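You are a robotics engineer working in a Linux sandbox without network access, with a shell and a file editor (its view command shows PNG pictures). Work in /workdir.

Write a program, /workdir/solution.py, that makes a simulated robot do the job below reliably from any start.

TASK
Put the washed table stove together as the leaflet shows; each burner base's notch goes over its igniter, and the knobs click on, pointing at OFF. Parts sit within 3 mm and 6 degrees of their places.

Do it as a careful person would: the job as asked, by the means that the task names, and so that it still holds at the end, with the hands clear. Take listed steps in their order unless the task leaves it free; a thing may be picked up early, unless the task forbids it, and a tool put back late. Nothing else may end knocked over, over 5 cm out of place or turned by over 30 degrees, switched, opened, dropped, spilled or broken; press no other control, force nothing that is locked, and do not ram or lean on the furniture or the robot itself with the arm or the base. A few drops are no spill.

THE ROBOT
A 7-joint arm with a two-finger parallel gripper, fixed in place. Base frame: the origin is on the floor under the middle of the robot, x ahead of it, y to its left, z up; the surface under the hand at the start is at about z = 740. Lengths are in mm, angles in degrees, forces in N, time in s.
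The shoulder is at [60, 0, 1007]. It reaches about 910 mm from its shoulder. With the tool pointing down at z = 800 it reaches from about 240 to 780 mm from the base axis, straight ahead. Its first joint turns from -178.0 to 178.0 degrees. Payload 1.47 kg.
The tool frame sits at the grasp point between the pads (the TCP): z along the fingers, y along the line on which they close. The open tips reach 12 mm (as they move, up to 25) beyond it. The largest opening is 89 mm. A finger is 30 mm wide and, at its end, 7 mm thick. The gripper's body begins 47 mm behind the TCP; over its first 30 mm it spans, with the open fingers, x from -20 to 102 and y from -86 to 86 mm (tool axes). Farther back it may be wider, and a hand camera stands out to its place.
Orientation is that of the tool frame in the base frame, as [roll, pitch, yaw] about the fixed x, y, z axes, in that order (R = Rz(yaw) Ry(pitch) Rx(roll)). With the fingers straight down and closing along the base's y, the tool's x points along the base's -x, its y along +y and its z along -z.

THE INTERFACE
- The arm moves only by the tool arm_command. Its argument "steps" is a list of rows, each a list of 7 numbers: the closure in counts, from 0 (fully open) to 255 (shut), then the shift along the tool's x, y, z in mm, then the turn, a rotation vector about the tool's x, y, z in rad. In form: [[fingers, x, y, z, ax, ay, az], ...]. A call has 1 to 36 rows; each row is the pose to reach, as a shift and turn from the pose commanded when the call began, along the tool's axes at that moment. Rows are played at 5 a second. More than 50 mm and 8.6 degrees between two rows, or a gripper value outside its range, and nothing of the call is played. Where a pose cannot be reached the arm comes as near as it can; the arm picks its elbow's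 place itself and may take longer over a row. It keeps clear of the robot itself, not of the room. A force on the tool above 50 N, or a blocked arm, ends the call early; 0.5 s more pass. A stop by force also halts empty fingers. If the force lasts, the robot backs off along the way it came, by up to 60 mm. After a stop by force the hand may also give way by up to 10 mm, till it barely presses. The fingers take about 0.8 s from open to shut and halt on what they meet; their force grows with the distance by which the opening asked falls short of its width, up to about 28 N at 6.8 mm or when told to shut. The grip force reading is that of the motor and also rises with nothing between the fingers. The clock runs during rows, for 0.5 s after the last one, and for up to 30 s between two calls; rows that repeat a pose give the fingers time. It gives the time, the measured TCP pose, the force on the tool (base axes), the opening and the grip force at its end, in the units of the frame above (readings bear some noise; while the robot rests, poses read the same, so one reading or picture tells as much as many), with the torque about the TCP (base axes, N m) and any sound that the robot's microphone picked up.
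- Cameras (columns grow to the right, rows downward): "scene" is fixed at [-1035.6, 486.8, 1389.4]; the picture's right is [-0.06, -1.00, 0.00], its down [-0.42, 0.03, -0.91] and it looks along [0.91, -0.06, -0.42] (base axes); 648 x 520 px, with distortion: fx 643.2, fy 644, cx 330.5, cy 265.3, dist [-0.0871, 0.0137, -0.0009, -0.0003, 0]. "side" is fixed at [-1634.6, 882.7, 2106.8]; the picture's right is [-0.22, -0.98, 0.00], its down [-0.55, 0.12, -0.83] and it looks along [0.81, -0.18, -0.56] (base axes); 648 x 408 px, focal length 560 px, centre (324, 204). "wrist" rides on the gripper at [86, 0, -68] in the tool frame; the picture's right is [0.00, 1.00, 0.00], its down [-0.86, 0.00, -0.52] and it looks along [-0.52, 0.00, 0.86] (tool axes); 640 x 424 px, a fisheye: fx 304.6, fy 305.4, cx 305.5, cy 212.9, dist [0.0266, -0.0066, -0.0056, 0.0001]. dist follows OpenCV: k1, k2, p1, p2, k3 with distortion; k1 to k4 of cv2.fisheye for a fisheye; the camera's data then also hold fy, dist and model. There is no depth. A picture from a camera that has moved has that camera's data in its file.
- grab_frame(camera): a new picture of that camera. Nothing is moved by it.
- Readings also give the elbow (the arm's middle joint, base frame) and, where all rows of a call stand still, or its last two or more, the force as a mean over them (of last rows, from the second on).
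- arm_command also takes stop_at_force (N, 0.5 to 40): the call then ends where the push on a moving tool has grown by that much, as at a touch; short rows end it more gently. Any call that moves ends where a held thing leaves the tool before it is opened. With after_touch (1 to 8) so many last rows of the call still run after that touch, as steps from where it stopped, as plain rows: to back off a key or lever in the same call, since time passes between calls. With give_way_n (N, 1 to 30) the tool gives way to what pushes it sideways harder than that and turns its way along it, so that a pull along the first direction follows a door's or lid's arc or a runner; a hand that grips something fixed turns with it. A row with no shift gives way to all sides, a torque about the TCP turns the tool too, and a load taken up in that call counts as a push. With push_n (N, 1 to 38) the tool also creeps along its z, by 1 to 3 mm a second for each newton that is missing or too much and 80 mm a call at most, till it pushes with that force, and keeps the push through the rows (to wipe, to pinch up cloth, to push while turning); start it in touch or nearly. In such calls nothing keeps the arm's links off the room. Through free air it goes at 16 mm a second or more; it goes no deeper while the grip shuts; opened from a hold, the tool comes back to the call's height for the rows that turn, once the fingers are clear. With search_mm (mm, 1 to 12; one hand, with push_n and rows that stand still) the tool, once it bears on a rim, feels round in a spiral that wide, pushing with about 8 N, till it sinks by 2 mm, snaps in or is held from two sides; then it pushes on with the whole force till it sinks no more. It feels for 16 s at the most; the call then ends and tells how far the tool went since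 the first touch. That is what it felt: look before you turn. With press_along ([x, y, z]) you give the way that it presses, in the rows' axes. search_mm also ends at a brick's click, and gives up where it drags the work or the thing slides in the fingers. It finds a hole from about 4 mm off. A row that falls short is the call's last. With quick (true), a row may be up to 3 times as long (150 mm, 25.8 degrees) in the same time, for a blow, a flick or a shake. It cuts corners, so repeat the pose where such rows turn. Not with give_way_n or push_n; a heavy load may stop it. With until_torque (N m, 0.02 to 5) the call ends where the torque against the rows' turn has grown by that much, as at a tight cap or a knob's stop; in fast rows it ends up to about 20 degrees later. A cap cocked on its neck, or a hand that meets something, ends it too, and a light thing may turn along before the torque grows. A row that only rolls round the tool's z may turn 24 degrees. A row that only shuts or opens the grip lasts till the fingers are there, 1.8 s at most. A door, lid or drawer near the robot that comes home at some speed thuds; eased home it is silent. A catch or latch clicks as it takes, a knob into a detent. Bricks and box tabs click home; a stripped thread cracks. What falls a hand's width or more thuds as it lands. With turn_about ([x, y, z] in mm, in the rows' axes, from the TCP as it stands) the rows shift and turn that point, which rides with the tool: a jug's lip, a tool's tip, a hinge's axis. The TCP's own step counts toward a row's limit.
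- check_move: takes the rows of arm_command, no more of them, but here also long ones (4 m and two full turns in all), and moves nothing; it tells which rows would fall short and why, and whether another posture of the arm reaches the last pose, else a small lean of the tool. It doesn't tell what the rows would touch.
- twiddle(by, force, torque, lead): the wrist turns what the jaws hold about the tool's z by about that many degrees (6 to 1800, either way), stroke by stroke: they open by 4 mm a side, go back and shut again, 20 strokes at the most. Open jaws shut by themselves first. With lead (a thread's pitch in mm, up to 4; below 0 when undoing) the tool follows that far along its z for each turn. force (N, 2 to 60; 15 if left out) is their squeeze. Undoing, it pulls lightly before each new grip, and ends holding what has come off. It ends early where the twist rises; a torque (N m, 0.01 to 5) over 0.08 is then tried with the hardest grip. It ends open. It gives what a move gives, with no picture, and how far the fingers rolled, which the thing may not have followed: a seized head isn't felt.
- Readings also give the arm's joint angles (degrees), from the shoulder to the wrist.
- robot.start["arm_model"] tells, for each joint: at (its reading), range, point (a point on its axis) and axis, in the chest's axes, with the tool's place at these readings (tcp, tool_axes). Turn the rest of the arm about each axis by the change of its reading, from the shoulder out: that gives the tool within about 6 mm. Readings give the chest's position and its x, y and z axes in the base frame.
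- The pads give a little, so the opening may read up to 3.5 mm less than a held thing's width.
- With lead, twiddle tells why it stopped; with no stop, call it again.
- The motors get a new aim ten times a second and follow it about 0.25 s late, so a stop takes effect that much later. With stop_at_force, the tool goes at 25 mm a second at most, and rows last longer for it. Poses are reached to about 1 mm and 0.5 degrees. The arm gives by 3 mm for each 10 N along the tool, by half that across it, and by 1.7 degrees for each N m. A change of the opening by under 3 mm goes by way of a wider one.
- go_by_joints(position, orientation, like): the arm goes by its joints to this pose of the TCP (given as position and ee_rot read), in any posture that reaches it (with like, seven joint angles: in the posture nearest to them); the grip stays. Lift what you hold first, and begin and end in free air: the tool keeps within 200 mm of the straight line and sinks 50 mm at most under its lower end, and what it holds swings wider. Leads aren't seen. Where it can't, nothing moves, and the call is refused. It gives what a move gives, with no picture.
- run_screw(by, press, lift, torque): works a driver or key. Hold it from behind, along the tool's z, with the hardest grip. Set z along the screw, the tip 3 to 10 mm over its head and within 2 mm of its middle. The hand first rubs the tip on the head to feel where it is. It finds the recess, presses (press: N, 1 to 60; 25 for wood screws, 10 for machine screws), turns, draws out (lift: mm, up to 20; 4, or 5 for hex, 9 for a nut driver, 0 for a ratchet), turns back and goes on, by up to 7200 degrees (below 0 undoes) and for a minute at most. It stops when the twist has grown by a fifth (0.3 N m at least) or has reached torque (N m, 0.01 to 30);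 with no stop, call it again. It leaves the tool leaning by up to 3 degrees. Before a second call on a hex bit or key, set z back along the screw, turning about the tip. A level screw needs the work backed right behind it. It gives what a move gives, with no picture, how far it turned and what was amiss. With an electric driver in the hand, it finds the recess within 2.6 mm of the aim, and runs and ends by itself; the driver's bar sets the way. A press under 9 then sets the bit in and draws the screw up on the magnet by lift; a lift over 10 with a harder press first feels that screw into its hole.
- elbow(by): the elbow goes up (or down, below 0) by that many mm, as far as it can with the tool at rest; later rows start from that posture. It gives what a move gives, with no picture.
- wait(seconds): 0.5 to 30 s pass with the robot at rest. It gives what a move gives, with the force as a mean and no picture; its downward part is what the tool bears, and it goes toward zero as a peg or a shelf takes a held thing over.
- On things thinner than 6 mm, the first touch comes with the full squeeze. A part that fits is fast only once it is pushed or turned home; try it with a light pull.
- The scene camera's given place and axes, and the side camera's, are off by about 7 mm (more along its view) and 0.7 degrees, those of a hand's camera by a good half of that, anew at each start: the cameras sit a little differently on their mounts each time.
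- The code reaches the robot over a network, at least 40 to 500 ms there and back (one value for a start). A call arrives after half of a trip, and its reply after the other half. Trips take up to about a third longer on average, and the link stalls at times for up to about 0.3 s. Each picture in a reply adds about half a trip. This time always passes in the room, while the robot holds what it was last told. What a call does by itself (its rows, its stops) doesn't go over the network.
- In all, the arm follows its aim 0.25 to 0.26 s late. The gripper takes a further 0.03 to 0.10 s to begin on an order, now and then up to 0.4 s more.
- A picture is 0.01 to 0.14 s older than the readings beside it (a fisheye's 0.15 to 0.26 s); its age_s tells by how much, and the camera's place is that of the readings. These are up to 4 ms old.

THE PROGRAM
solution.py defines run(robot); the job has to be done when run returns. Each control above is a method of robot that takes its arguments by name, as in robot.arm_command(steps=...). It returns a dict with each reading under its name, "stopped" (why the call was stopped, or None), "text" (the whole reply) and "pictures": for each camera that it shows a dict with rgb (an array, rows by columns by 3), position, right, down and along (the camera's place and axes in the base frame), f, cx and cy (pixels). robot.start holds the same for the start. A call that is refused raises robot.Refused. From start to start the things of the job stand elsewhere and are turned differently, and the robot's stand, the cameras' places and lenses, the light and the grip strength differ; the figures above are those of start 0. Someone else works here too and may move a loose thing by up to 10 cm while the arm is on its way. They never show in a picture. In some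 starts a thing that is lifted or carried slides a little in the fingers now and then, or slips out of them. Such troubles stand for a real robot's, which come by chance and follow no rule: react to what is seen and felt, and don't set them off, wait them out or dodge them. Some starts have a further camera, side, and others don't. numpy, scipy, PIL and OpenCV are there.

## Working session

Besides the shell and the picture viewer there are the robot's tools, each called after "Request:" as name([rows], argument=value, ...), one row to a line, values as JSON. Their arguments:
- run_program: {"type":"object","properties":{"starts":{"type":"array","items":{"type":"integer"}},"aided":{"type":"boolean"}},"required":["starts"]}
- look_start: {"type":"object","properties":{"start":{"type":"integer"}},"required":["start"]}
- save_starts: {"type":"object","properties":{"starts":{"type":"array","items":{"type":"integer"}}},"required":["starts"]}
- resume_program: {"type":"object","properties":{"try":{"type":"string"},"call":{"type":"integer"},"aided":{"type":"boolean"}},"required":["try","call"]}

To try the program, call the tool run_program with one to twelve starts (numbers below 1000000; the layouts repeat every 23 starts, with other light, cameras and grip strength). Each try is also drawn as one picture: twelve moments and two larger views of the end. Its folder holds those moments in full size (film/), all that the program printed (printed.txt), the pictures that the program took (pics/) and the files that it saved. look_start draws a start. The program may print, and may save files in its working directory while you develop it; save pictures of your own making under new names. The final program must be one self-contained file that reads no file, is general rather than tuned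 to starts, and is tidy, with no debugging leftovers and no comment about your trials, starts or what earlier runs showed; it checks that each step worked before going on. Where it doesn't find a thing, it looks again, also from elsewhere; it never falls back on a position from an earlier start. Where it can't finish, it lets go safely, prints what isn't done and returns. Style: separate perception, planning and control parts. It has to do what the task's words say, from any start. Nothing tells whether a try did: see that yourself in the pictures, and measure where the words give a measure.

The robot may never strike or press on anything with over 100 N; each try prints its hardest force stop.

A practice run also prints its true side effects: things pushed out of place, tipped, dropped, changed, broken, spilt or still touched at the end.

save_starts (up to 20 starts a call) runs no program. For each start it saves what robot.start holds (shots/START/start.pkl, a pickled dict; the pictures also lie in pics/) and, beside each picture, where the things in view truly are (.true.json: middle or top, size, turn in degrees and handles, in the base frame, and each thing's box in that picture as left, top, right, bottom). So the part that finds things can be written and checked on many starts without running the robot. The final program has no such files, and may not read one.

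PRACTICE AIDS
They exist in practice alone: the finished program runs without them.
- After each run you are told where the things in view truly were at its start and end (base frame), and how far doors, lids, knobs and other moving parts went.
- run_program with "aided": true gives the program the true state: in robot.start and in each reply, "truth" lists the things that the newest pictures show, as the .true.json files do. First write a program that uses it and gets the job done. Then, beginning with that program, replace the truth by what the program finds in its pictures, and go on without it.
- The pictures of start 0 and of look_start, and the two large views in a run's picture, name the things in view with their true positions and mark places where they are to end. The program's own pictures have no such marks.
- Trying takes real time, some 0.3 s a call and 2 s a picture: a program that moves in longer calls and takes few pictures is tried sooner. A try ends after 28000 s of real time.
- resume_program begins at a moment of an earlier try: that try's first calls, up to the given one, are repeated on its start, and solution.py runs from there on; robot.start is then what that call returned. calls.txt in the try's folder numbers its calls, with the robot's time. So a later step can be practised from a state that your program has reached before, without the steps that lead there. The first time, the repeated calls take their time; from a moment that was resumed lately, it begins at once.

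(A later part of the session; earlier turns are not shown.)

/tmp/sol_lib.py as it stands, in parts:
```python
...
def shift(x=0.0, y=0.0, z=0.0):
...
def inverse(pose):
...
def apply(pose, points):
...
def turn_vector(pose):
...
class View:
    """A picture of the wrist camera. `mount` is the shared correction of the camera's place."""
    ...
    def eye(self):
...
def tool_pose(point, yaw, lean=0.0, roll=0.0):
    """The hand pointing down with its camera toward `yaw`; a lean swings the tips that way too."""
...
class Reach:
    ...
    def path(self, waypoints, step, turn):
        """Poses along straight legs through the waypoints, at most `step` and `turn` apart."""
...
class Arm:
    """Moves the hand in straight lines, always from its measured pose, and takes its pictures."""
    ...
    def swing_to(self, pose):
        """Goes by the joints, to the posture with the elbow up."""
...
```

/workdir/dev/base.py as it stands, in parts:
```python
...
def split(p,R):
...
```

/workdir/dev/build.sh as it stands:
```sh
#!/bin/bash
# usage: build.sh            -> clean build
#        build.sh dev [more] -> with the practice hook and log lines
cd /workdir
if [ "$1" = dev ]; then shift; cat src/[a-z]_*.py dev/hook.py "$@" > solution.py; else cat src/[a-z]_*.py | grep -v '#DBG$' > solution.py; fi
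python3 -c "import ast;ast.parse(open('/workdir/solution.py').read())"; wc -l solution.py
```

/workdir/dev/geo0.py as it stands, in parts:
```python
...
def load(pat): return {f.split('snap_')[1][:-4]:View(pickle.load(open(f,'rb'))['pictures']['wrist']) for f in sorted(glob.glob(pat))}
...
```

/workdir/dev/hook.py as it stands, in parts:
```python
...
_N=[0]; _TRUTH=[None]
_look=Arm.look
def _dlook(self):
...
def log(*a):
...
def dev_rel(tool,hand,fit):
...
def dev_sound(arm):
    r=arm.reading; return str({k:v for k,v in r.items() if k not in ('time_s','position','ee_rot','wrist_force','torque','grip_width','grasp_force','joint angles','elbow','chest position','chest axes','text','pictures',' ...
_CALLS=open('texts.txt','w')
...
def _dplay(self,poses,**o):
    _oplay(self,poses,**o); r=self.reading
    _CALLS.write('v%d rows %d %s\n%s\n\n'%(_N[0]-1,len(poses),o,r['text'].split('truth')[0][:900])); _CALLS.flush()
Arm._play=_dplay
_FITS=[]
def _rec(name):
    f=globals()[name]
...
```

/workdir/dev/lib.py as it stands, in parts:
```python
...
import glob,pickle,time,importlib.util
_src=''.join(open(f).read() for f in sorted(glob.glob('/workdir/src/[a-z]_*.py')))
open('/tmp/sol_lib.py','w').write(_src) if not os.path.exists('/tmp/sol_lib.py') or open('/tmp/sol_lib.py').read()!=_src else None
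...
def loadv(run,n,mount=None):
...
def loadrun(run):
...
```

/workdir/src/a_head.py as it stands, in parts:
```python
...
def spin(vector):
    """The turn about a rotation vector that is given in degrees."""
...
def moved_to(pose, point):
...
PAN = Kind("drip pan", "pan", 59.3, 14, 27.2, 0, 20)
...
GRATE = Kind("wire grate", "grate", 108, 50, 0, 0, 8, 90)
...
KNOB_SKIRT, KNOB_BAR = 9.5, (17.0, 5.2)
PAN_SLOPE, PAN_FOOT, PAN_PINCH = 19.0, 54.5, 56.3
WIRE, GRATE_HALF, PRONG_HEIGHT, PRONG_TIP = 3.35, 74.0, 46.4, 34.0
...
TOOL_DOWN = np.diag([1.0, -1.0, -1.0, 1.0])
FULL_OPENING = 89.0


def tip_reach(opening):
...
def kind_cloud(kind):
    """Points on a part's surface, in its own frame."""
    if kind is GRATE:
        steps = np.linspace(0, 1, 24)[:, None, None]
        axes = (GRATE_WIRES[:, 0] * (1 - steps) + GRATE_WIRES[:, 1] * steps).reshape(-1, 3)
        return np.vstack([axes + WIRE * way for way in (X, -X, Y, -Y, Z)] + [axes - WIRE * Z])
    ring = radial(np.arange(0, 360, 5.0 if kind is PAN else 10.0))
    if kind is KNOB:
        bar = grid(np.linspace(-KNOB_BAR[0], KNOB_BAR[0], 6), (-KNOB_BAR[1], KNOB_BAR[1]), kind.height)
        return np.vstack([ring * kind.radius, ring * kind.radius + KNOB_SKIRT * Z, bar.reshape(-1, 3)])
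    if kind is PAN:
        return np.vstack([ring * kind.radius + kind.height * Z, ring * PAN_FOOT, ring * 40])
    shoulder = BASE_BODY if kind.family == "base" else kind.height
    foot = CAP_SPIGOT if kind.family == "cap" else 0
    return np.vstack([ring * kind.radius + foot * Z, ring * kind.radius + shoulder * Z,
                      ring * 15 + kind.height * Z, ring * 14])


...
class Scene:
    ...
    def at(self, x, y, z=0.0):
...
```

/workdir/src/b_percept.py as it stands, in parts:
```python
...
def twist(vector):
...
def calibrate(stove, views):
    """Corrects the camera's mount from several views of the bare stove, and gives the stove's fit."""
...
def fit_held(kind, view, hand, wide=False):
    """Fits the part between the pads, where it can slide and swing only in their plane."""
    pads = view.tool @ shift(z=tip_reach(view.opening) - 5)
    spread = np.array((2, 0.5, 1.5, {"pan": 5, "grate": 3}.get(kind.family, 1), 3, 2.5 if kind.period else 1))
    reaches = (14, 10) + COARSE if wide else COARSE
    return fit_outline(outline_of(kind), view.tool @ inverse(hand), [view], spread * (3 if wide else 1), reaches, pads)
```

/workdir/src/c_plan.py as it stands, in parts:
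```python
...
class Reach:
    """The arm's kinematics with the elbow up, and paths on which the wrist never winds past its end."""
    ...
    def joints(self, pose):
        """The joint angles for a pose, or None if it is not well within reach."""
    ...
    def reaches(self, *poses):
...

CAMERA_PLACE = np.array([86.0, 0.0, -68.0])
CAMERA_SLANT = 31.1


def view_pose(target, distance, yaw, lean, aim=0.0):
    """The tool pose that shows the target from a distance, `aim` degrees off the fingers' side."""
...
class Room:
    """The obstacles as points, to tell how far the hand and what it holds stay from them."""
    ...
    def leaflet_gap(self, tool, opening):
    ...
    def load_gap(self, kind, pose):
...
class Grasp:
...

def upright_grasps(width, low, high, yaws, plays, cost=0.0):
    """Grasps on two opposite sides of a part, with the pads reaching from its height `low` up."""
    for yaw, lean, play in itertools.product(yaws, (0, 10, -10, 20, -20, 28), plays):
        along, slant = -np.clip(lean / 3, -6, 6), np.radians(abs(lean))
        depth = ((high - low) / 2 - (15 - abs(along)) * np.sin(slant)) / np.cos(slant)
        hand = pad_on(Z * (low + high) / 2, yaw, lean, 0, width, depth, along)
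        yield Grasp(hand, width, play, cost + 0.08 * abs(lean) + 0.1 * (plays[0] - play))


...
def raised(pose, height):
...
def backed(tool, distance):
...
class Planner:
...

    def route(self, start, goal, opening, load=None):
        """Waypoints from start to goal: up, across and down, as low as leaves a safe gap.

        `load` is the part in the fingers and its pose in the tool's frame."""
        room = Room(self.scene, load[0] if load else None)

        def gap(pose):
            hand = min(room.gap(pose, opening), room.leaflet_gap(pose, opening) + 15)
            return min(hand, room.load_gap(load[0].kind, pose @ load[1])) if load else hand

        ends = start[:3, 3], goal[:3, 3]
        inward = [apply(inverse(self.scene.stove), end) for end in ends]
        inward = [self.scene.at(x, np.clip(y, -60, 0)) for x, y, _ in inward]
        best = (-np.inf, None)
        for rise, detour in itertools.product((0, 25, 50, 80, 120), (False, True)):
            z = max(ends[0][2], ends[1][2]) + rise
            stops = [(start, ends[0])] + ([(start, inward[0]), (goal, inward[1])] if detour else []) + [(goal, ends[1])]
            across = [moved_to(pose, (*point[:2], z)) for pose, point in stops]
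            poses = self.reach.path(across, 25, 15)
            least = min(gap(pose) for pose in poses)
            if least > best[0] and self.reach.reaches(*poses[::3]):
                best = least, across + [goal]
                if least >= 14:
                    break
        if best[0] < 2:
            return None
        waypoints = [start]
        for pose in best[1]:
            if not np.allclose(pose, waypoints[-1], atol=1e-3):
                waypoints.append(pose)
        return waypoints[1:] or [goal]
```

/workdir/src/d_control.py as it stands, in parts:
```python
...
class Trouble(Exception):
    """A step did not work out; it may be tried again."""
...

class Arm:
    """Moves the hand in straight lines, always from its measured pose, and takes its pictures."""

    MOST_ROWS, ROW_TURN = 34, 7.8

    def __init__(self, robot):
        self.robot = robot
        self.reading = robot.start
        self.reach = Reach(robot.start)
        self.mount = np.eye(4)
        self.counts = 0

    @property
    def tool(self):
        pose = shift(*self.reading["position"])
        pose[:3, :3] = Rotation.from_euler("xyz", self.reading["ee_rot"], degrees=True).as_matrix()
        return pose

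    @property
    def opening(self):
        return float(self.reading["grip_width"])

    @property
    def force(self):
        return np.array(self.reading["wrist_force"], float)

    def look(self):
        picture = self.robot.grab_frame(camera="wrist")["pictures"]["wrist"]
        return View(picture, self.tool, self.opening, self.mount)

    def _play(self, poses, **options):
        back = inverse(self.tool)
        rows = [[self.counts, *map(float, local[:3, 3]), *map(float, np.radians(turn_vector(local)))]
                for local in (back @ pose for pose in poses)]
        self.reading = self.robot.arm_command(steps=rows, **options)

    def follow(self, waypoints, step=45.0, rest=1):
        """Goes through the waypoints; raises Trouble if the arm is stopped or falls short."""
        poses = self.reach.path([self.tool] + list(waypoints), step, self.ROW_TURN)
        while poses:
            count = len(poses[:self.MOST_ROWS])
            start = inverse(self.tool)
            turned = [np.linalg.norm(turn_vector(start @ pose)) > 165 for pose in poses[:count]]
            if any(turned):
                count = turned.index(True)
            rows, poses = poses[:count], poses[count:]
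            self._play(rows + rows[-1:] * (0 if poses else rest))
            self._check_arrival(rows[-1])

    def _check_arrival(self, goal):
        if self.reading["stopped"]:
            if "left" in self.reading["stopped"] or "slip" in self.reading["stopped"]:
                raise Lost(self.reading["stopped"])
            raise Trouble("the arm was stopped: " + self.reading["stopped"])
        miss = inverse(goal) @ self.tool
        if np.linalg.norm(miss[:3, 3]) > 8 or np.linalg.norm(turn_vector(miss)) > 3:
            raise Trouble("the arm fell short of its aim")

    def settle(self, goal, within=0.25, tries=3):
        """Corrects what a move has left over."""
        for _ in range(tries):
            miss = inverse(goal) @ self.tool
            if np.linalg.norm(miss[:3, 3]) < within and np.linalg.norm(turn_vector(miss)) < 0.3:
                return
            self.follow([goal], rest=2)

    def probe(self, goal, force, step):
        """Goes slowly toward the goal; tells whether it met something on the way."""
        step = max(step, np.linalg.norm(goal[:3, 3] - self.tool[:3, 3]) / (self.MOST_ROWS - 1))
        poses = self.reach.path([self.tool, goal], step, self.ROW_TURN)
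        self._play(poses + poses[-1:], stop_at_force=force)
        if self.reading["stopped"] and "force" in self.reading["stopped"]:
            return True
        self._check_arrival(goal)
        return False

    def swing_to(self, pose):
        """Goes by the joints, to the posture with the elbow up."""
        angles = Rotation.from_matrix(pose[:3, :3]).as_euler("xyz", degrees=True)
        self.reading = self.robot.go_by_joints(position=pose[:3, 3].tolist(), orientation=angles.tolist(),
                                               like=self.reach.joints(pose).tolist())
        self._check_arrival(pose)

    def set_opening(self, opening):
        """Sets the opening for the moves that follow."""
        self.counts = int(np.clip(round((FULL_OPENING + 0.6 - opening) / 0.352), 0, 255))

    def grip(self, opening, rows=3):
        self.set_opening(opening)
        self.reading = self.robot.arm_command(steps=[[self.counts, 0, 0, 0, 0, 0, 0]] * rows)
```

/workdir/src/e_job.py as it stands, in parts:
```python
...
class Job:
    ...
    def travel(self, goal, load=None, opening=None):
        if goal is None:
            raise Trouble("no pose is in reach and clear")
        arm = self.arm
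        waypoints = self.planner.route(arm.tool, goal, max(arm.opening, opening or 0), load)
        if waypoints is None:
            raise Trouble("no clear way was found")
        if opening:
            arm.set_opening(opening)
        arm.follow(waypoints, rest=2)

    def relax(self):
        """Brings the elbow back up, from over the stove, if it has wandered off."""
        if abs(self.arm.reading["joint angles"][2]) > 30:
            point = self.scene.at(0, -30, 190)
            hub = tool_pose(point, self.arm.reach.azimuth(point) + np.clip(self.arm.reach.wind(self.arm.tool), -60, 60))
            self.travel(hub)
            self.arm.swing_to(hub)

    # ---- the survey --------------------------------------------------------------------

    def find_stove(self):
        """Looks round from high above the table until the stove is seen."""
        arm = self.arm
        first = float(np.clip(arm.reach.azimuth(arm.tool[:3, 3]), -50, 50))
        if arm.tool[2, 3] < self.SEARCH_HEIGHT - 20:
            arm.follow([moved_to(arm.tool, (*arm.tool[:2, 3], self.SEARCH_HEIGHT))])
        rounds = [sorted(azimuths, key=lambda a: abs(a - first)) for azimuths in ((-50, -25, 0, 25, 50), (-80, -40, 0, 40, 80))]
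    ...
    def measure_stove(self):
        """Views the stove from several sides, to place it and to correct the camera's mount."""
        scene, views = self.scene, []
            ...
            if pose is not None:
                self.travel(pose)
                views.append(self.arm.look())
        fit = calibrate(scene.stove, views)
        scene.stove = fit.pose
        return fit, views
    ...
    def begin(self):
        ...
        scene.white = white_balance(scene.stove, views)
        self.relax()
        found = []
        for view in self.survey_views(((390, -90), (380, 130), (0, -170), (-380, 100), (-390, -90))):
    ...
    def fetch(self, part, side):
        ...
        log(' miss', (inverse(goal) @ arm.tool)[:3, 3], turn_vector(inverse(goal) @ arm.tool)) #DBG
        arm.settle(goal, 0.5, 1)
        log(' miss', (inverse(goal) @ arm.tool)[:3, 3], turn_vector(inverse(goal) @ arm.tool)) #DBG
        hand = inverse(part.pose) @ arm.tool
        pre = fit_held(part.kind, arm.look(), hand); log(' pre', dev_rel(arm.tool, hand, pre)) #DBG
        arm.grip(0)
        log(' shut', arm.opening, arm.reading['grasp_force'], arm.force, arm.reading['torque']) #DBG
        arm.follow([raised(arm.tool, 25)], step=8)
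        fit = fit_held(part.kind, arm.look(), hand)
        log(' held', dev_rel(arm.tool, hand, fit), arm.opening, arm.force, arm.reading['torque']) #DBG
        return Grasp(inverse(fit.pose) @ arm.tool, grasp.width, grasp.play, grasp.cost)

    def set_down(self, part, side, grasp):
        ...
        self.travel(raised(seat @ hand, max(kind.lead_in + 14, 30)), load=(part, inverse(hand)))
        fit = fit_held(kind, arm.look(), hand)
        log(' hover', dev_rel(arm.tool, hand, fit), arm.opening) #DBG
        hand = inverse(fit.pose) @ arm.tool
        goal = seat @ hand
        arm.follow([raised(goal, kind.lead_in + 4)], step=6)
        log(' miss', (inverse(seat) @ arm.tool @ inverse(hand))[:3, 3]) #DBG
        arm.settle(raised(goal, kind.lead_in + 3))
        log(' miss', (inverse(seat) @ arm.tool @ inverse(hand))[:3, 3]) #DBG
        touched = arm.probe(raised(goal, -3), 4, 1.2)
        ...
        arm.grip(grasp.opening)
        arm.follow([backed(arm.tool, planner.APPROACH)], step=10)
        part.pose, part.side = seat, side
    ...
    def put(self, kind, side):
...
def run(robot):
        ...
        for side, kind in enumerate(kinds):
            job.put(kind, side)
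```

View /workdir/pics/show.png

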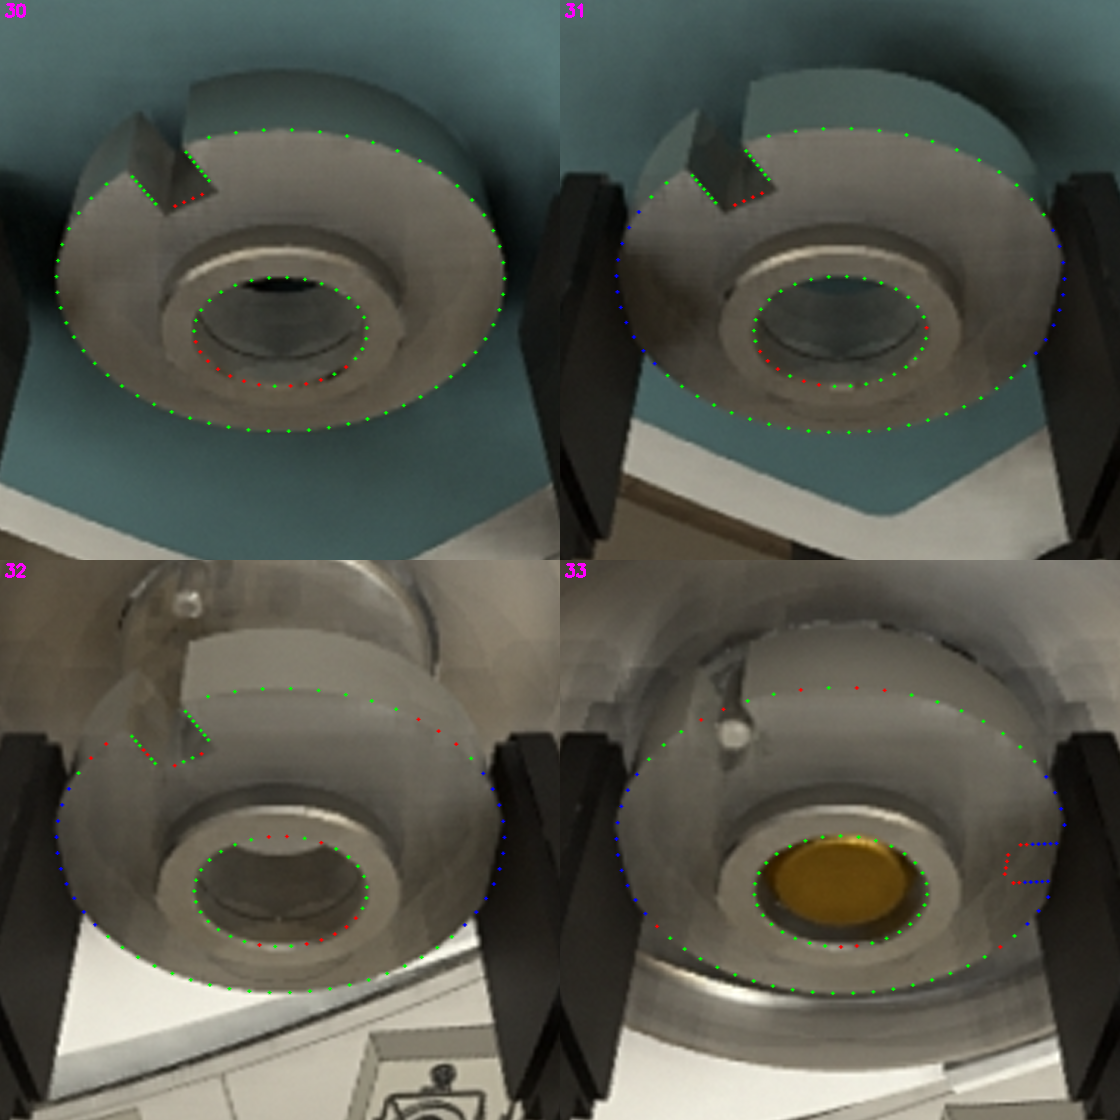

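```bash
cd /workdir/dev && cat > t6.py <<'EOF'
from lib import *
run='/workdir/runs/010_start0'
S=pickle.load(open('/workdir/shots/0/start.pkl','rb'))
tool=shift(*S['position']); tool[:3,:3]=Rotation.from_euler('xyz',S['ee_rot'],degrees=True).as_matrix()
v0=View(S['pictures']['wrist'],tool,89,np.eye(4)); C=inverse(tool)@v0.given; print(C, S['pictures']['wrist'].keys())
for n in range(8,36):
    v=loadv(run,n); d=inverse(v.tool)@v.given@inverse(C); print(n,d[:3,3],turn_vector(d),v.extra['pic'].get('age_s'))
print(v.extra['pic']['position'],v.extra['pic']['right'])
EOF
python3 t6.py; grep -B1 -A3 "^v3[012] " ../runs/010_start0/texts.txt | grep -v "^--" | grep -v '^$' | paste - - - -; sed -n 70,90p ../runs/010_start0/calls.txt | cut -c1-150
```

```text
[[  0.    -0.86  -0.52  87.7 ]
 [  1.     0.     0.    -0.7 ]
 [  0.    -0.52   0.86 -67.9 ]
 [  0.     0.     0.     1.  ]] dict_keys(['position', 'right', 'down', 'along', 'f', 'cx', 'cy', 'fy', 'dist', 'model', 'age_s', 'rgb'])
8 [-2.46  0.68 -0.65] [-0.02  0.03  0.03] 0.219
9 [-1.37  0.04 -0.41] [-0.01 -0.01  0.02] 0.235
10 [-1.43 -0.48 -0.15] [-0.05 -0.05  0.01] 0.23
11 [-1.4  -0.54  0.17] [-0.05 -0.06  0.05] 0.249
12 [-1.38 -0.42 -0.21] [ 0.01 -0.03  0.01] 0.236
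13 [-1.53 -0.76  0.38] [-0.08 -0.08 -0.  ] 0.237
14 [-1.49 -0.52  0.34] [ 0.01 -0.04  0.06] 0.238
15 [-1.61 -0.64  0.55] [-0.03 -0.07  0.01] 0.22
16 [-0.76 -0.6   0.02] [-0.05  0.01 -0.01] 0.236
17 [-1.19 -0.62  0.3 ] [ 0.   -0.04  0.  ] 0.227
18 [-1.09 -0.53  0.29] [-0.03 -0.03 -0.01] 0.239
19 [-0.79 -0.55 -0.1 ] [ 0.04 -0.03  0.02] 0.22
20 [-1.87 -0.02 -0.36] [ 0.    0.01 -0.03] 0.22
21 [-2.49  0.66  0.09] [ 0.04 -0.01  0.02] 0.229
22 [-2.24  0.62 -0.11] [-0.03  0.   -0.02] 0.24
23 [-2.34  0.86  0.23] [-0.03 -0.02 -0.03] 0.241
24 [-1.91 -0.34 -0.56] [-0.06  0.03 -0.02] 0.225
25 [-1.66 -0.16 -0.57] [-0.03 -0.08  0.06] 0.218
26 [-1.83 -0.13 -0.23] [-0.01 -0.08  0.04] 0.217
27 [-1.05 -0.79  0.11] [ 0.01 -0.04 -0.04] 0.225
28 [-1.43 -0.32 -0.54] [-0.02 -0.02 -0.01] 0.22
29 [-1.59 -0.31  0.17] [-0.03 -0.01  0.04] 0.227
30 [-1.47 -0.31  0.08] [-0.03 -0.02 -0.02] 0.224
31 [-1.53 -0.27 -0.17] [-0.02  0.02  0.06] 0.239
32 [0.14 0.66 0.53] [ 0.05 -0.04 -0.45] 0.218
33 [0.23 0.56 0.15] [-0.03 -0.04 -0.03] 0.231
34 [-0.24  0.57  0.37] [-0.04 -0.09 -0.04] 0.233
35 [0.22 0.52 0.33] [ 0.08 -0.06  0.01] 0.242
[237.1 546.4 971.8] [-0.46  0.89 -0.  ]
v30 rows 5 {}	time_s: 178.6	position: [21.0, 626.6, 795.8]	ee_rot: [180.0, 0.0, 84.2]
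v31 rows 19 {}	time_s: 184.1	position: [240.0, 549.4, 863.8]	ee_rot: [180.0, 0.2, -164.9]
v32 rows 3 {}	time_s: 186.5	position: [240.2, 548.1, 853.8]	ee_rot: [180.0, 0.3, -165.0]
v32 rows 3 {}	time_s: 188.1	position: [239.9, 548.2, 853.6]	ee_rot: [179.7, -0.5, -164.9]
v32 rows 3 {}	time_s: 189.6	position: [240.3, 549.4, 854.3]	ee_rot: [179.9, 0.0, -165.4]
v32 rows 3 {}	time_s: 191.2	position: [240.4, 548.3, 852.9]	ee_rot: [179.9, 0.0, -165.4]
v32 rows 19 {'stop_at_force': 4}	time_s: 196.0	position: [240.7, 548.4, 834.7]	ee_rot: [179.9, -0.2, -165.1]
70 156.9 s arm_command
71 157.3 s grab_frame
72 162.8 s arm_command
73 163.2 s grab_frame
74 167.8 s arm_command
75 168.2 s grab_frame
76 170.2 s arm_command
77 172.4 s arm_command
78 174.0 s arm_command
79 174.6 s grab_frame
80 176.7 s arm_command
81 178.6 s arm_command
82 179.0 s grab_frame
83 184.1 s arm_command
84 184.7 s grab_frame
85 186.5 s arm_command
86 188.1 s arm_command
87 189.6 s arm_command
88 191.2 s arm_command
89 196.0 s arm_command
90 196.5 s grab_frame
```

```bash
cd /workdir/dev && cat > t6.py <<'EOF'
from lib import *
for run in ['/workdir/runs/010_start0']+sorted(glob.glob('/workdir/runs/00[89]_*')):
    N=len(glob.glob(run+'/v*.pkl')); V=[loadv(run,n) for n in range(N)]
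    A=np.vstack([np.hstack([v.tool[:3,:3],np.eye(3)]) for v in V]); y=np.concatenate([v.given[:3,3]-v.tool[:3,3] for v in V])
    x=np.linalg.lstsq(A,y,rcond=None)[0]; r=(y-A@x).reshape(-1,3)
    s=''
    if os.path.exists(run+'/cal.pkl'):
        st,_,T=loadrun(run); t=[t for t in T if t['name']=='table stove'][0]; s='stove err %s'%(apply(st,(0,-19.5,-23))-t['centre'])
    print(run[-11:],N,x,'res',r.std(0),np.abs(r).max(0),s)
    if N>30: print(r.T)
EOF
python3 t6.py
```

```text
/010_start0 36 [ 86.62  -0.07 -67.57  -1.1   -0.48   0.3 ] res [0.18 0.19 0.22] [0.39 0.42 0.58] 
[[ 0.14 -0.01 -0.02  0.14 -0.06 -0.03  0.06 -0.28 -0.36  0.39 -0.08  0.01  0.22 -0.27  0.18 -0.13 -0.04  0.06  0.06  0.05  0.03 -0.2  -0.06 -0.02 -0.33  0.08  0.18 -0.35  0.17  0.14  0.07  0.22
   0.04 -0.16  0.24 -0.09]
 [ 0.21 -0.04 -0.25  0.08 -0.3   0.33 -0.15  0.07 -0.34  0.18  0.14  0.08 -0.19 -0.13 -0.06 -0.2   0.29 -0.09  0.01  0.14 -0.06 -0.03  0.28 -0.06 -0.14  0.18 -0.02  0.32 -0.18  0.08  0.21  0.09
  -0.42 -0.03  0.07 -0.11]
 [ 0.14 -0.05 -0.02 -0.19  0.29  0.07 -0.19 -0.03  0.18  0.27 -0.03 -0.32  0.07  0.   -0.03 -0.2   0.44  0.07  0.07  0.17  0.07 -0.06  0.09 -0.18  0.24  0.2  -0.1  -0.13  0.38 -0.18 -0.08  0.22
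  -0.58 -0.18 -0.48  0.07]]
/008_start0 12 [ 86.52  -0.02 -67.75  -1.03  -0.29   0.17] res [0.22 0.28 0.17] [0.54 0.7  0.43] stove err [-2.15 -0.71 -0.13]
/008_start2 12 [ 86.46  -0.01 -68.     0.46  -1.17  -0.02] res [0.15 0.16 0.14] [0.28 0.35 0.35] stove err [-0.91 -1.83 -0.12]
/008_start8 12 [ 86.43   0.04 -67.71  -0.97   0.36   0.15] res [0.17 0.19 0.16] [0.46 0.39 0.33] stove err [-1.62  1.36 -0.14]
/008_start9 12 [ 86.5   -0.09 -67.69   0.84  -0.74   0.29] res [0.15 0.19 0.17] [0.37 0.41 0.28] stove err [ 0.5  -1.67  0.14]
009_start27 12 [ 86.49  -0.08 -67.68   0.66   0.77   0.29] res [0.17 0.23 0.18] [0.32 0.42 0.44] stove err [0.25 1.11 0.1 ]
009_start30 13 [ 86.54  -0.   -67.78  -0.47   1.05   0.3 ] res [0.18 0.12 0.17] [0.42 0.26 0.31] stove err [-0.86  1.43 -0.24]
009_start34 12 [ 86.56   0.12 -67.54   0.8   -0.52   0.29] res [0.17 0.16 0.16] [0.28 0.33 0.32] stove err [ 0.21 -1.32  0.03]
009_start36 12 [ 86.55   0.07 -67.4    0.37  -0.87   0.48] res [0.17 0.15 0.17] [0.3  0.28 0.43] stove err [-0.47 -0.29  0.12]
009_start37 12 [ 86.55  -0.03 -68.14   1.17  -0.05  -0.31] res [0.13 0.17 0.14] [0.21 0.31 0.33] stove err [ 0.46 -1.08 -0.29]
009_start38 12 [ 86.55   0.02 -67.74   0.62  -1.19   0.16] res [0.22 0.19 0.18] [0.42 0.36 0.32] stove err [ 0.18 -0.72  0.26]
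009_start43 12 [ 86.54   0.07 -67.27   0.67   0.57   0.68] res [0.23 0.28 0.21] [0.48 0.63 0.36] stove err [-0.16 -0.08  0.05]
009_start45 12 [ 86.59  -0.07 -67.57   1.02   0.23   0.32] res [0.08 0.13 0.16] [0.19 0.26 0.36] stove err [ 0.56 -0.66 -0.52]
```

```bash
cd /workdir && cat > dev/x_small.py <<'EOF'
def run(robot):
    arm=Arm(robot); arm.swing_to(tool_pose((480,150,1000),20,0))
    cmd=arm.tool.copy(); rng=np.random.default_rng(0); out=[]
    def mv(d,n=1,rest=1,**o):
        nonlocal cmd
        rows=[[0,*map(float,np.array(d,float)*(i+1)/n),0,0,0] for i in range(n)]; rows+=rows[-1:]*rest
        arm.reading=robot.arm_command(steps=rows,**o); cmd=cmd@shift(*d); e=inverse(cmd)@arm.tool
        log(np.array(d,float),n,rest,'err',e[:3,3],turn_vector(e),arm.reading['joint angles'][2])
    mv((0,0,0)); mv((0,0,0))
    for i in range(5): mv((0.4,0,0))
    for i in range(5): mv((-0.4,0,0))
    for i in range(4): mv((0,0.4,0))
    for i in range(4): mv((0,-0.4,0))
    for i in range(6): mv((0,0,5),3)
    mv((0,0,0),1,5)
    for i in range(3): mv((0,0,-10),3)
    for i in range(4): mv((0,0,5),4,stop_at_force=5)
    for i in range(4): mv((0,0.4,3),3)
    for i in range(4): mv((0,-0.4,3),3)
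    for i in range(4): mv((0.4,0,3),3)
EOF
dev/build.sh dev dev/x_small.py
```

```text
1494 solution.py
```

Request:
run_program(starts=[0], aided=true)

```text
start 0: the program ran to its end; ended at 78 s after 47 calls; force stops 0; side effects: none; picture: runs/011_start0/film.png
truly, at the start (base frame, mm): table stove middle [297.0, 466.0, 783.0], turned -45.0 degrees; drip pan middle [-122.0, 671.0, 755.0], turned -167.0 degrees; large burner base middle [22.0, 627.0, 756.0], turned -156.0 degrees; large flame ring middle [136.0, 667.0, 754.0], turned -44.0 degrees; large burner cap middle [195.0, 727.0, 755.0], turned -44.0 degrees; wire grate middle [60.0, 792.0, 773.0], turned -44.0 degrees; drip pan middle [494.0, 127.0, 755.0], turned 51.0 degrees; small burner base middle [447.0, 244.0, 756.0], turned -22.0 degrees; small flame ring middle [656.0, 383.0, 746.0], turned -93.0 degrees; small burner cap middle [528.0, 283.0, 755.0], turned -135.0 degrees; wire grate middle [632.0, 223.0, 773.0], turned -47.0 degrees; gas knob middle [78.0, 446.0, 752.0], turned -161.0 degrees; gas knob middle [388.0, 189.0, 760.0], turned -77.0 degrees; small burner board middle [545.0, 204.0, 744.0], turned -47.0 degrees
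truly, at the end (base frame, mm): table stove middle [297.0, 466.0, 783.0], turned -45.0 degrees; drip pan middle [-122.0, 671.0, 755.0], turned -167.0 degrees; large burner base middle [22.0, 627.0, 756.0], turned -156.0 degrees; large flame ring middle [136.0, 667.0, 754.0], turned -44.0 degrees; large burner cap middle [195.0, 727.0, 755.0], turned -44.0 degrees; wire grate middle [60.0, 792.0, 773.0], turned -44.0 degrees; drip pan middle [494.0, 127.0, 755.0], turned 51.0 degrees; small burner base middle [447.0, 244.0, 756.0], turned -22.0 degrees; small flame ring middle [656.0, 383.0, 746.0], turned -93.0 degrees; small burner cap middle [528.0, 283.0, 755.0], turned -135.0 degrees; wire grate middle [632.0, 223.0, 773.0], turned -47.0 degrees; gas knob middle [78.0, 446.0, 752.0], turned -161.0 degrees; gas knob middle [388.0, 189.0, 760.0], turned -77.0 degrees; small burner board middle [545.0, 204.0, 744.0], turned -47.0 degrees
```

```bash
cd /workdir && cut -c5- runs/011_start0/log.txt
```

```text
[0.00 0.00 0.00] 1 1 err [0.00 0.00 -0.30] [0.00 0.00 -0.10] -2.80
[0.00 0.00 0.00] 1 1 err [0.00 0.00 -0.20] [0.00 0.00 -0.10] -2.80
[0.40 0.00 0.00] 1 1 err [0.73 0.41 -0.30] [0.00 0.00 -0.10] -2.80
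[0.40 0.00 0.00] 1 1 err [0.33 0.41 -0.30] [0.00 0.00 -0.10] -2.80
[0.40 0.00 0.00] 1 1 err [0.93 0.87 -0.40] [0.00 0.00 -0.10] -2.80
[0.40 0.00 0.00] 1 1 err [0.77 -0.10 -0.30] [0.00 0.00 -0.10] -2.80
[0.40 0.00 0.00] 1 1 err [1.3 0.55 -0.30] [0.00 0.00 -0.10] -2.80
[-0.40 0.00 0.00] 1 1 err [1.7 0.46 -0.30] [0.00 0.00 -0.10] -2.80
[-0.40 0.00 0.00] 1 1 err [2.1 0.46 -0.30] [0.00 0.00 -0.10] -2.80
[-0.40 0.00 0.00] 1 1 err [1.3 0.88 -1.4] [0.00 0.00 -0.10] -2.80
[-0.40 0.00 0.00] 1 1 err [0.70 0.19 -1.3] [0.00 0.00 -0.10] -2.80
[-0.40 0.00 0.00] 1 1 err [1.1 0.19 -1.3] [0.00 0.00 -0.10] -2.80
[0.00 0.40 0.00] 1 1 err [1.1 -0.12 -1.3] [0.00 0.00 -0.10] -2.80
[0.00 0.40 0.00] 1 1 err [0.69 0.83 -0.29] [0.00 0.00 -0.10] -2.90
[0.00 0.40 0.00] 1 1 err [0.95 -0.00 -1.5] [0.00 0.00 -0.10] -2.80
[0.00 0.40 0.00] 1 1 err [0.82 -0.34 -1.3] [0.00 0.00 -0.10] -2.80
[0.00 -0.40 0.00] 1 1 err [0.70 0.11 -0.20] [0.00 0.00 -0.10] -2.80
[0.00 -0.40 0.00] 1 1 err [0.70 0.51 -0.40] [0.00 0.00 -0.10] -2.80
[0.00 -0.40 0.00] 1 1 err [0.73 0.82 -0.30] [0.00 0.00 -0.10] -2.80
[0.00 -0.40 0.00] 1 1 err [0.32 0.01 -0.40] [0.00 0.00 -0.10] -2.70
[0.00 0.00 5.0] 3 1 err [0.03 0.21 -0.40] [0.00 0.00 -0.10] -2.70
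[0.00 0.00 5.0] 3 1 err [0.28 0.07 -0.70] [0.00 0.00 -0.10] -2.70
[0.00 0.00 5.0] 3 1 err [0.31 0.27 -0.60] [0.00 0.00 -0.10] -2.70
[0.00 0.00 5.0] 3 1 err [0.91 0.05 -0.10] [0.00 0.00 -0.10] -2.70
[0.00 0.00 5.0] 3 1 err [0.28 0.02 -1.00] [0.00 0.00 -0.10] -2.70
[0.00 0.00 5.0] 3 1 err [0.44 -0.16 -0.60] [0.00 0.00 -0.10] -2.70
[0.00 0.00 0.00] 1 5 err [0.54 -0.12 -0.80] [0.00 0.00 -0.10] -2.70
[0.00 0.00 -10.0] 3 1 err [0.32 -0.06 -1.2] [0.00 0.00 -0.10] -2.60
[0.00 0.00 -10.0] 3 1 err [0.75 0.24 -0.80] [0.00 0.10 -0.10] -2.60
[0.00 0.00 -10.0] 3 1 err [0.43 0.58 -1.3] [0.00 0.10 -0.10] -2.50
[0.00 0.00 5.0] 4 1 err [0.75 0.25 -0.40] [0.00 0.00 -0.10] -2.50
[0.00 0.00 5.0] 4 1 err [0.41 0.01 -1.00] [0.00 0.00 -0.10] -2.50
[0.00 0.00 5.0] 4 1 err [0.61 -0.26 -0.00] [0.00 0.00 -0.10] -2.50
[0.00 0.00 5.0] 4 1 err [0.95 -0.05 -0.40] [0.00 0.00 -0.10] -2.50
[0.00 0.40 3.0] 3 1 err [0.42 0.42 -0.80] [0.00 0.00 -0.10] -2.50
[0.00 0.40 3.0] 3 1 err [0.33 -0.34 -0.60] [0.00 0.00 -0.10] -2.50
[0.00 0.40 3.0] 3 1 err [1.1 -0.35 -0.50] [0.00 0.00 -0.10] -2.50
[0.00 0.40 3.0] 3 1 err [0.86 0.62 -0.29] [0.00 0.00 -0.10] -2.60
[0.00 -0.40 3.0] 3 1 err [0.86 1.0 -0.29] [0.00 0.00 -0.10] -2.60
[0.00 -0.40 3.0] 3 1 err [0.27 -0.20 0.10] [-0.00 0.00 -0.20] -2.40
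[0.00 -0.40 3.0] 3 1 err [0.58 0.52 -0.80] [0.00 0.00 -0.10] -2.50
[0.00 -0.40 3.0] 3 1 err [0.39 0.84 -1.4] [0.00 0.00 -0.10] -2.40
[0.40 0.00 3.0] 3 1 err [0.51 -0.04 -1.4] [0.00 0.00 -0.10] -2.40
[0.40 0.00 3.0] 3 1 err [0.49 0.08 -0.40] [0.00 0.00 -0.10] -2.40
[0.40 0.00 3.0] 3 1 err [1.2 0.25 -0.60] [0.00 0.00 -0.10] -2.40
[0.40 0.00 3.0] 3 1 err [0.26 0.26 -1.00] [0.00 0.00 -0.10] -2.40
```

```bash
cd /workdir && python3 - <<'EOF'
p='src/a_head.py'; s=open(p).read()
s=s.replace("PAN_SLOPE, PAN_FOOT, PAN_PINCH = 19.0, 54.5, 56.3","PAN_LIP, PAN_PINCH = 7.0, 56.6")
s=s.replace("return np.vstack([ring * kind.radius + kind.height * Z, ring * PAN_FOOT, ring * 40])","return np.vstack([ring * kind.radius + kind.height * Z, ring * kind.radius + 4 * Z, ring * 42 + 3 * Z])")
s=s.replace("FULL_OPENING = 89.0\n","FULL_OPENING = 89.0\nCAMERA_PLACE, CAMERA_SLANT = np.array([86.5, 0.0, -67.7]), 31.1\n")
open(p,'w').write(s)

p='src/c_plan.py'; s=open(p).read()
s=s.replace('''CAMERA_PLACE = np.array([86.0, 0.0, -68.0])
CAMERA_SLANT = 31.1


''','')
old=s[s.index("    if kind is PAN:\n        return [Grasp"):s.index("    if kind is GRATE:\n        return [Grasp")]
s=s.replace(old,'''    if kind is PAN:
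        pinches = list(upright_grasps(5, PAN_LIP, kind.height, (90, -90), (10,), (0, 8, -8)))
        return [Grasp(spin(Z * yaw) @ shift(PAN_PINCH) @ pinch.hand, pinch.width, pinch.play, 3 * pinch.cost)
                for yaw in yaws for pinch in pinches]
''')
s=s.replace("def upright_grasps(width, low, high, yaws, plays, cost=0.0):","def upright_grasps(width, low, high, yaws, plays, leans=(0, 10, -10, 20, -20, 28)):")
s=s.replace("itertools.product(yaws, (0, 10, -10, 20, -20, 28), plays)","itertools.product(yaws, leans, plays)")
s=s.replace("cost + 0.08 * abs(lean) + 0.1 * (plays[0] - play))","0.08 * abs(lean) + 0.1 * (plays[0] - play))")
old=s[s.index("    def route(self"):]
s=s.replace(old,'''    def route(self, start, goal, opening, load=None):
        """Waypoints from start to goal, straight or up, across and down, as low as leaves a safe gap.

        `load` is the part in the fingers and its pose in the tool's frame."""
        room = Room(self.scene, load[0] if load else None)

        def gap(pose):
            hand = min(room.gap(pose, opening), room.leaflet_gap(pose, opening) + 15)
            return min(hand, room.load_gap(load[0].kind, pose @ load[1])) if load else hand

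        def inward(pose):
            x, y, _ = apply(inverse(self.scene.stove), pose[:3, 3])
            return moved_to(pose, (*self.scene.at(x, np.clip(y, -60, 0))[:2], pose[2, 3]))

        ways = [[start, goal]]
        lowest, highest = sorted((start[2, 3], goal[2, 3]))
        for z in np.r_[np.arange(lowest + 20, highest, 20), highest + np.array([0, 25, 50, 80, 120])]:
            first, last = (raised(end, max(0, z - end[2, 3])) for end in (start, goal))
            ways += [[first, last], [first, inward(first), inward(last), last]]
        best = 2.0, None
        for way in ways:
            poses = [way[0]] + self.reach.path(way, 20, 12)
            least = np.inf
            for pose in poses:
                least = min(least, gap(pose))
                if least <= best[0]:
                    break
            if least > best[0] and self.reach.reaches(*(pose for pose in poses[::3] + way if not np.allclose(pose, start))):
                best = least, way + [goal]
                if least >= 14:
                    break
        if best[1] is None:
            return None
        return [pose for before, pose in zip([start] + best[1], best[1]) if not np.allclose(before, pose)] or [goal]
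''')
open(p,'w').write(s)

p='src/b_percept.py'; s=open(p).read()
s=s.replace('''    spread = np.array((2, 0.5, 1.5, {"pan": 5, "grate": 3}.get(kind.family, 1), 3, 2.5 if kind.period else 1))''',
'''    spread = np.array((2, 1.5 if kind is PAN else 0.5, 1.5, 3 if kind is GRATE else 1, 3, 2.5 if kind.period else 1))''')
open(p,'w').write(s)

p='src/d_control.py'; s=open(p).read()
s=s[:s.index("class Arm:")]+'''class Arm:
    """Moves the hand in straight lines and takes its pictures.

    Single readings scatter round the commanded pose, so `aim` follows that pose by dead reckoning
    and is only drawn toward them."""

    MOST_ROWS, ROW_TURN, TRUST = 34, 7.8, 0.35

    def __init__(self, robot):
        self.robot = robot
        self.reading = robot.start
        self.reach = Reach(robot.start)
        self.mount = np.eye(4)
        self.camera_place, self.offset = CAMERA_PLACE, np.zeros(3)
        self.counts = 0
        self.aim = self.tool

    @property
    def tool(self):
        pose = shift(*(self.reading["position"] + self.offset))
        pose[:3, :3] = Rotation.from_euler("xyz", self.reading["ee_rot"], degrees=True).as_matrix()
        return pose

    @property
    def opening(self):
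        return float(self.reading["grip_width"])

    @property
    def force(self):
        return np.array(self.reading.get("mean force") or self.reading["wrist_force"], float)

    def look(self):
        picture = self.robot.grab_frame(camera="wrist")["pictures"]["wrist"]
        tool = self.tool
        view = View(picture, moved_to(tool, picture["position"] - tool[:3, :3] @ self.camera_place), self.opening, self.mount)
        view.reading = tool
        dev_save(view, picture) #DBG
        return view

    def match_readings(self, views):
        """Takes out the steady offset between the tool's readings and the camera's given places."""
        rows = [np.hstack([view.reading[:3, :3], np.eye(3)]) for view in views] + [0.5 * np.eye(3, 6)]
        gaps = [view.given[:3, 3] - view.reading[:3, 3] for view in views] + [0.5 * CAMERA_PLACE]
        self.camera_place, offset = np.linalg.lstsq(np.vstack(rows), np.concatenate(gaps), rcond=None)[0].reshape(2, 3)
        self.offset = self.offset + offset
        self.aim = shift(*offset) @ self.aim

    def _note(self, reading, aim=None):
        self.reading = reading
        miss = inverse(aim) @ self.tool if aim is not None else None
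        if miss is None or reading["stopped"] or np.linalg.norm(miss[:3, 3]) > 3.5 or np.linalg.norm(turn_vector(miss)) > 1.5:
            self.aim = self.tool
        else:
            self.aim = aim @ twist(self.TRUST * np.r_[miss[:3, 3], turn_vector(miss)])

    def _play(self, poses, **options):
        back = inverse(self.aim)
        rows = [[self.counts, *map(float, local[:3, 3]), *map(float, np.radians(turn_vector(local)))]
                for local in (back @ pose for pose in poses)]
        self._note(self.robot.arm_command(steps=rows, **options), poses[-1])

    def _check_arrival(self, goal):
        if self.reading["stopped"]:
            raise Trouble("the arm was " + self.reading["stopped"])
        miss = inverse(goal) @ self.tool
        if np.linalg.norm(miss[:3, 3]) > 8 or np.linalg.norm(turn_vector(miss)) > 3:
            raise Trouble("the arm fell short of its aim")

    def follow(self, waypoints, step=45.0, rest=1):
        """Goes through the waypoints; raises Trouble if the arm is stopped or falls short."""
        poses = self.reach.path([self.aim] + list(waypoints), step, self.ROW_TURN)
        while poses:
            back = inverse(self.aim)
            turned = [np.linalg.norm(turn_vector(back @ pose)) > 165 for pose in poses[:self.MOST_ROWS]]
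            count = turned.index(True) if any(turned) else len(turned)
            rows, poses = poses[:count], poses[count:]
            self._play(rows + rows[-1:] * (0 if poses else rest))
            self._check_arrival(rows[-1])

    def probe(self, goal, force, step):
        """Goes slowly toward the goal; tells whether it met something on the way."""
        step = max(step, np.linalg.norm(goal[:3, 3] - self.aim[:3, 3]) / (self.MOST_ROWS - 1))
        poses = self.reach.path([self.aim, goal], step, self.ROW_TURN)
        self._play(poses + poses[-1:], stop_at_force=force)
        if "force" in (self.reading["stopped"] or ""):
            return True
        self._check_arrival(goal)
        return False

    def feel_in(self, width, force):
        """Feels round in a spiral for the place where the held part sinks."""
        down = self.aim[:3, :3].T @ -Z
        self._play([self.aim] * 3, push_n=force, search_mm=width, press_along=down.tolist())
        self.aim = self.tool

    def swing_to(self, pose):
        """Goes by the joints, to the posture with the elbow up."""
        angles = Rotation.from_matrix(pose[:3, :3]).as_euler("xyz", degrees=True)
        self._note(self.robot.go_by_joints(position=pose[:3, 3].tolist(), orientation=angles.tolist(),
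                                           like=self.reach.joints(pose).tolist()))
        self._check_arrival(pose)

    def lift_elbow(self):
        """Brings the elbow back up if it has wandered off to one side."""
        if abs(self.reading["joint angles"][2]) > 22:
            log(' elbow', self.reading["joint angles"], self.reading['elbow']) #DBG
            try:
                self._note(self.robot.elbow(by=200), self.aim)
            except self.robot.Refused:
                pass
            log(' elbow', self.reading["joint angles"], self.reading['elbow']) #DBG

    def set_opening(self, opening):
        """Sets the opening for the moves that follow."""
        self.counts = int(np.clip(round((FULL_OPENING + 0.6 - opening) / 0.352), 0, 255))

    def grip(self, opening):
        self.set_opening(opening)
        self._play([self.aim] * 3)
'''
open(p,'w').write(s)

p='src/e_job.py'; s=open(p).read()
old=s[s.index("    def relax(self):"):s.index("    # ---- the survey")]
s=s.replace(old,'')
s=s.replace("waypoints = self.planner.route(arm.tool, goal,","waypoints = self.planner.route(arm.aim, goal,")
s=s.replace("        arm.follow(waypoints, rest=2)\n","        arm.follow(waypoints, rest=2)\n        arm.lift_elbow()\n")
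s=s.replace("        self.relax()\n","")
s=s.replace("        fit = calibrate(scene.stove, views)\n","        self.arm.match_readings(views)\n        fit = calibrate(scene.stove, views)\n")
s=s.replace('''        arm.settle(goal, 0.5, 1)
        log(' miss', (inverse(goal) @ arm.tool)[:3, 3], turn_vector(inverse(goal) @ arm.tool)) #DBG
''','')
s=s.replace('''        pre = fit_held(part.kind, arm.look(), hand); log(' pre', dev_rel(arm.tool, hand, pre)) #DBG
''','''        v = arm.look(); pre = fit_held(part.kind, v, hand); log(' pre', dev_rel(v.tool, inverse(part.pose) @ v.tool, pre)); hand = inverse(part.pose) @ v.tool #DBG
''')
s=s.replace('''        fit = fit_held(part.kind, arm.look(), hand)
        log(' held', dev_rel(arm.tool, hand, fit), arm.opening, arm.force, arm.reading['torque']) #DBG
        return Grasp(inverse(fit.pose) @ arm.tool,''','''        view = arm.look()
        fit = fit_held(part.kind, view, hand)
        log(' held', dev_rel(view.tool, hand, fit), arm.opening, arm.force, arm.reading['torque']) #DBG
        return Grasp(inverse(fit.pose) @ view.tool,''')
s=s.replace('''        fit = fit_held(kind, arm.look(), hand)
        log(' hover', dev_rel(arm.tool, hand, fit), arm.opening) #DBG
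        hand = inverse(fit.pose) @ arm.tool
''','''        view = arm.look()
        fit = fit_held(kind, view, hand)
        log(' hover', dev_rel(view.tool, hand, fit), arm.opening) #DBG
        hand = inverse(fit.pose) @ view.tool
''')
s=s.replace('''        arm.follow([raised(goal, kind.lead_in + 4)], step=6)
        log(' miss', (inverse(seat) @ arm.tool @ inverse(hand))[:3, 3]) #DBG
        arm.settle(raised(goal, kind.lead_in + 3))
''','''        arm.follow([raised(goal, kind.lead_in + 4)], step=6)
''')
s=s.replace('''        fit = fit_held(kind, arm.look(), hand)
        log(' seated', dev_rel(arm.tool, hand, fit), (inverse(seat) @ fit.pose)[:3, 3]) #DBG
''','''        view = arm.look(); fit = fit_held(kind, view, hand) #DBG
        log(' seated', dev_rel(view.tool, hand, fit), (inverse(seat) @ fit.pose)[:3, 3]) #DBG
''')
s=s.replace("arm.follow([raised(arm.tool, 25)], step=8)","arm.follow([raised(arm.aim, 25)], step=8)").replace("arm.follow([backed(arm.tool, planner.APPROACH)], step=10)","arm.follow([backed(arm.aim, planner.APPROACH)], step=10)")
s=s.replace('''            job.put(kind, side)
''','''            try:
                job.put(kind, side)
            except Exception as e:
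                import traceback; log('FAIL', traceback.format_exc()[-400:]); job.arm.look()
                job.arm.grip(job.arm.opening + 12); job.arm.follow([raised(job.arm.aim, 30)])
''')
open(p,'w').write(s)

p='dev/hook.py'; s=open(p).read()
old=s[s.index("_look=Arm.look"):s.index("_LOG=")]
s=s.replace(old,'''def dev_save(v,pic):
    v.n=_N[0]; _pk.dump(dict(pic=pic,tool=v.tool,reading=v.reading,opening=v.opening,mount=v.mount.copy(),truth=_TRUTH[0]),open('v%03d.pkl'%_N[0],'wb')); _N[0]+=1
class _Spy:
    def __init__(s,r): s._r=r
    def __getattr__(s,k): return getattr(s._r,k)
    def grab_frame(s,**k):
        r=s._r.grab_frame(**k); _TRUTH[0]=r.get('truth'); return r
_oinit=Arm.__init__
Arm.__init__=lambda s,r:_oinit(s,_Spy(r))
''')
s=s.replace("if k not in ('time_s',","if not k.startswith(('stopped','joints allow')) and k not in ('mean force','time_s',")
s=s.replace("    _CALLS.write('v%d rows %d %s\\n%s\\n\\n'%(_N[0]-1,len(poses),o,r['text'].split('truth')[0][:900]))","    _CALLS.write('v%d rows %d %s | %s\\n'%(_N[0]-1,len(poses),o,' | '.join(l for l in r['text'].split('\\n') if not l.startswith(('chest','joints allow','elbow','truth')))[:1100]))")
open(p,'w').write(s)
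EOF
sed -i "s/^_src=''.join(open(f).read() for f in sorted(glob.glob('\/workdir\/src\/\[a-z\]_\*.py')))/_src=''.join(l for f in sorted(glob.glob('\/workdir\/src\/[a-z]_*.py')) for l in open(f) if not l.rstrip().endswith('#DBG'))/" dev/lib.py; sed -n 3p dev/lib.py; dev/build.sh dev
```

```text
_src=''.join(l for f in sorted(glob.glob('/workdir/src/[a-z]_*.py')) for l in open(f) if not l.rstrip().endswith('#DBG'))
1497 solution.py
```

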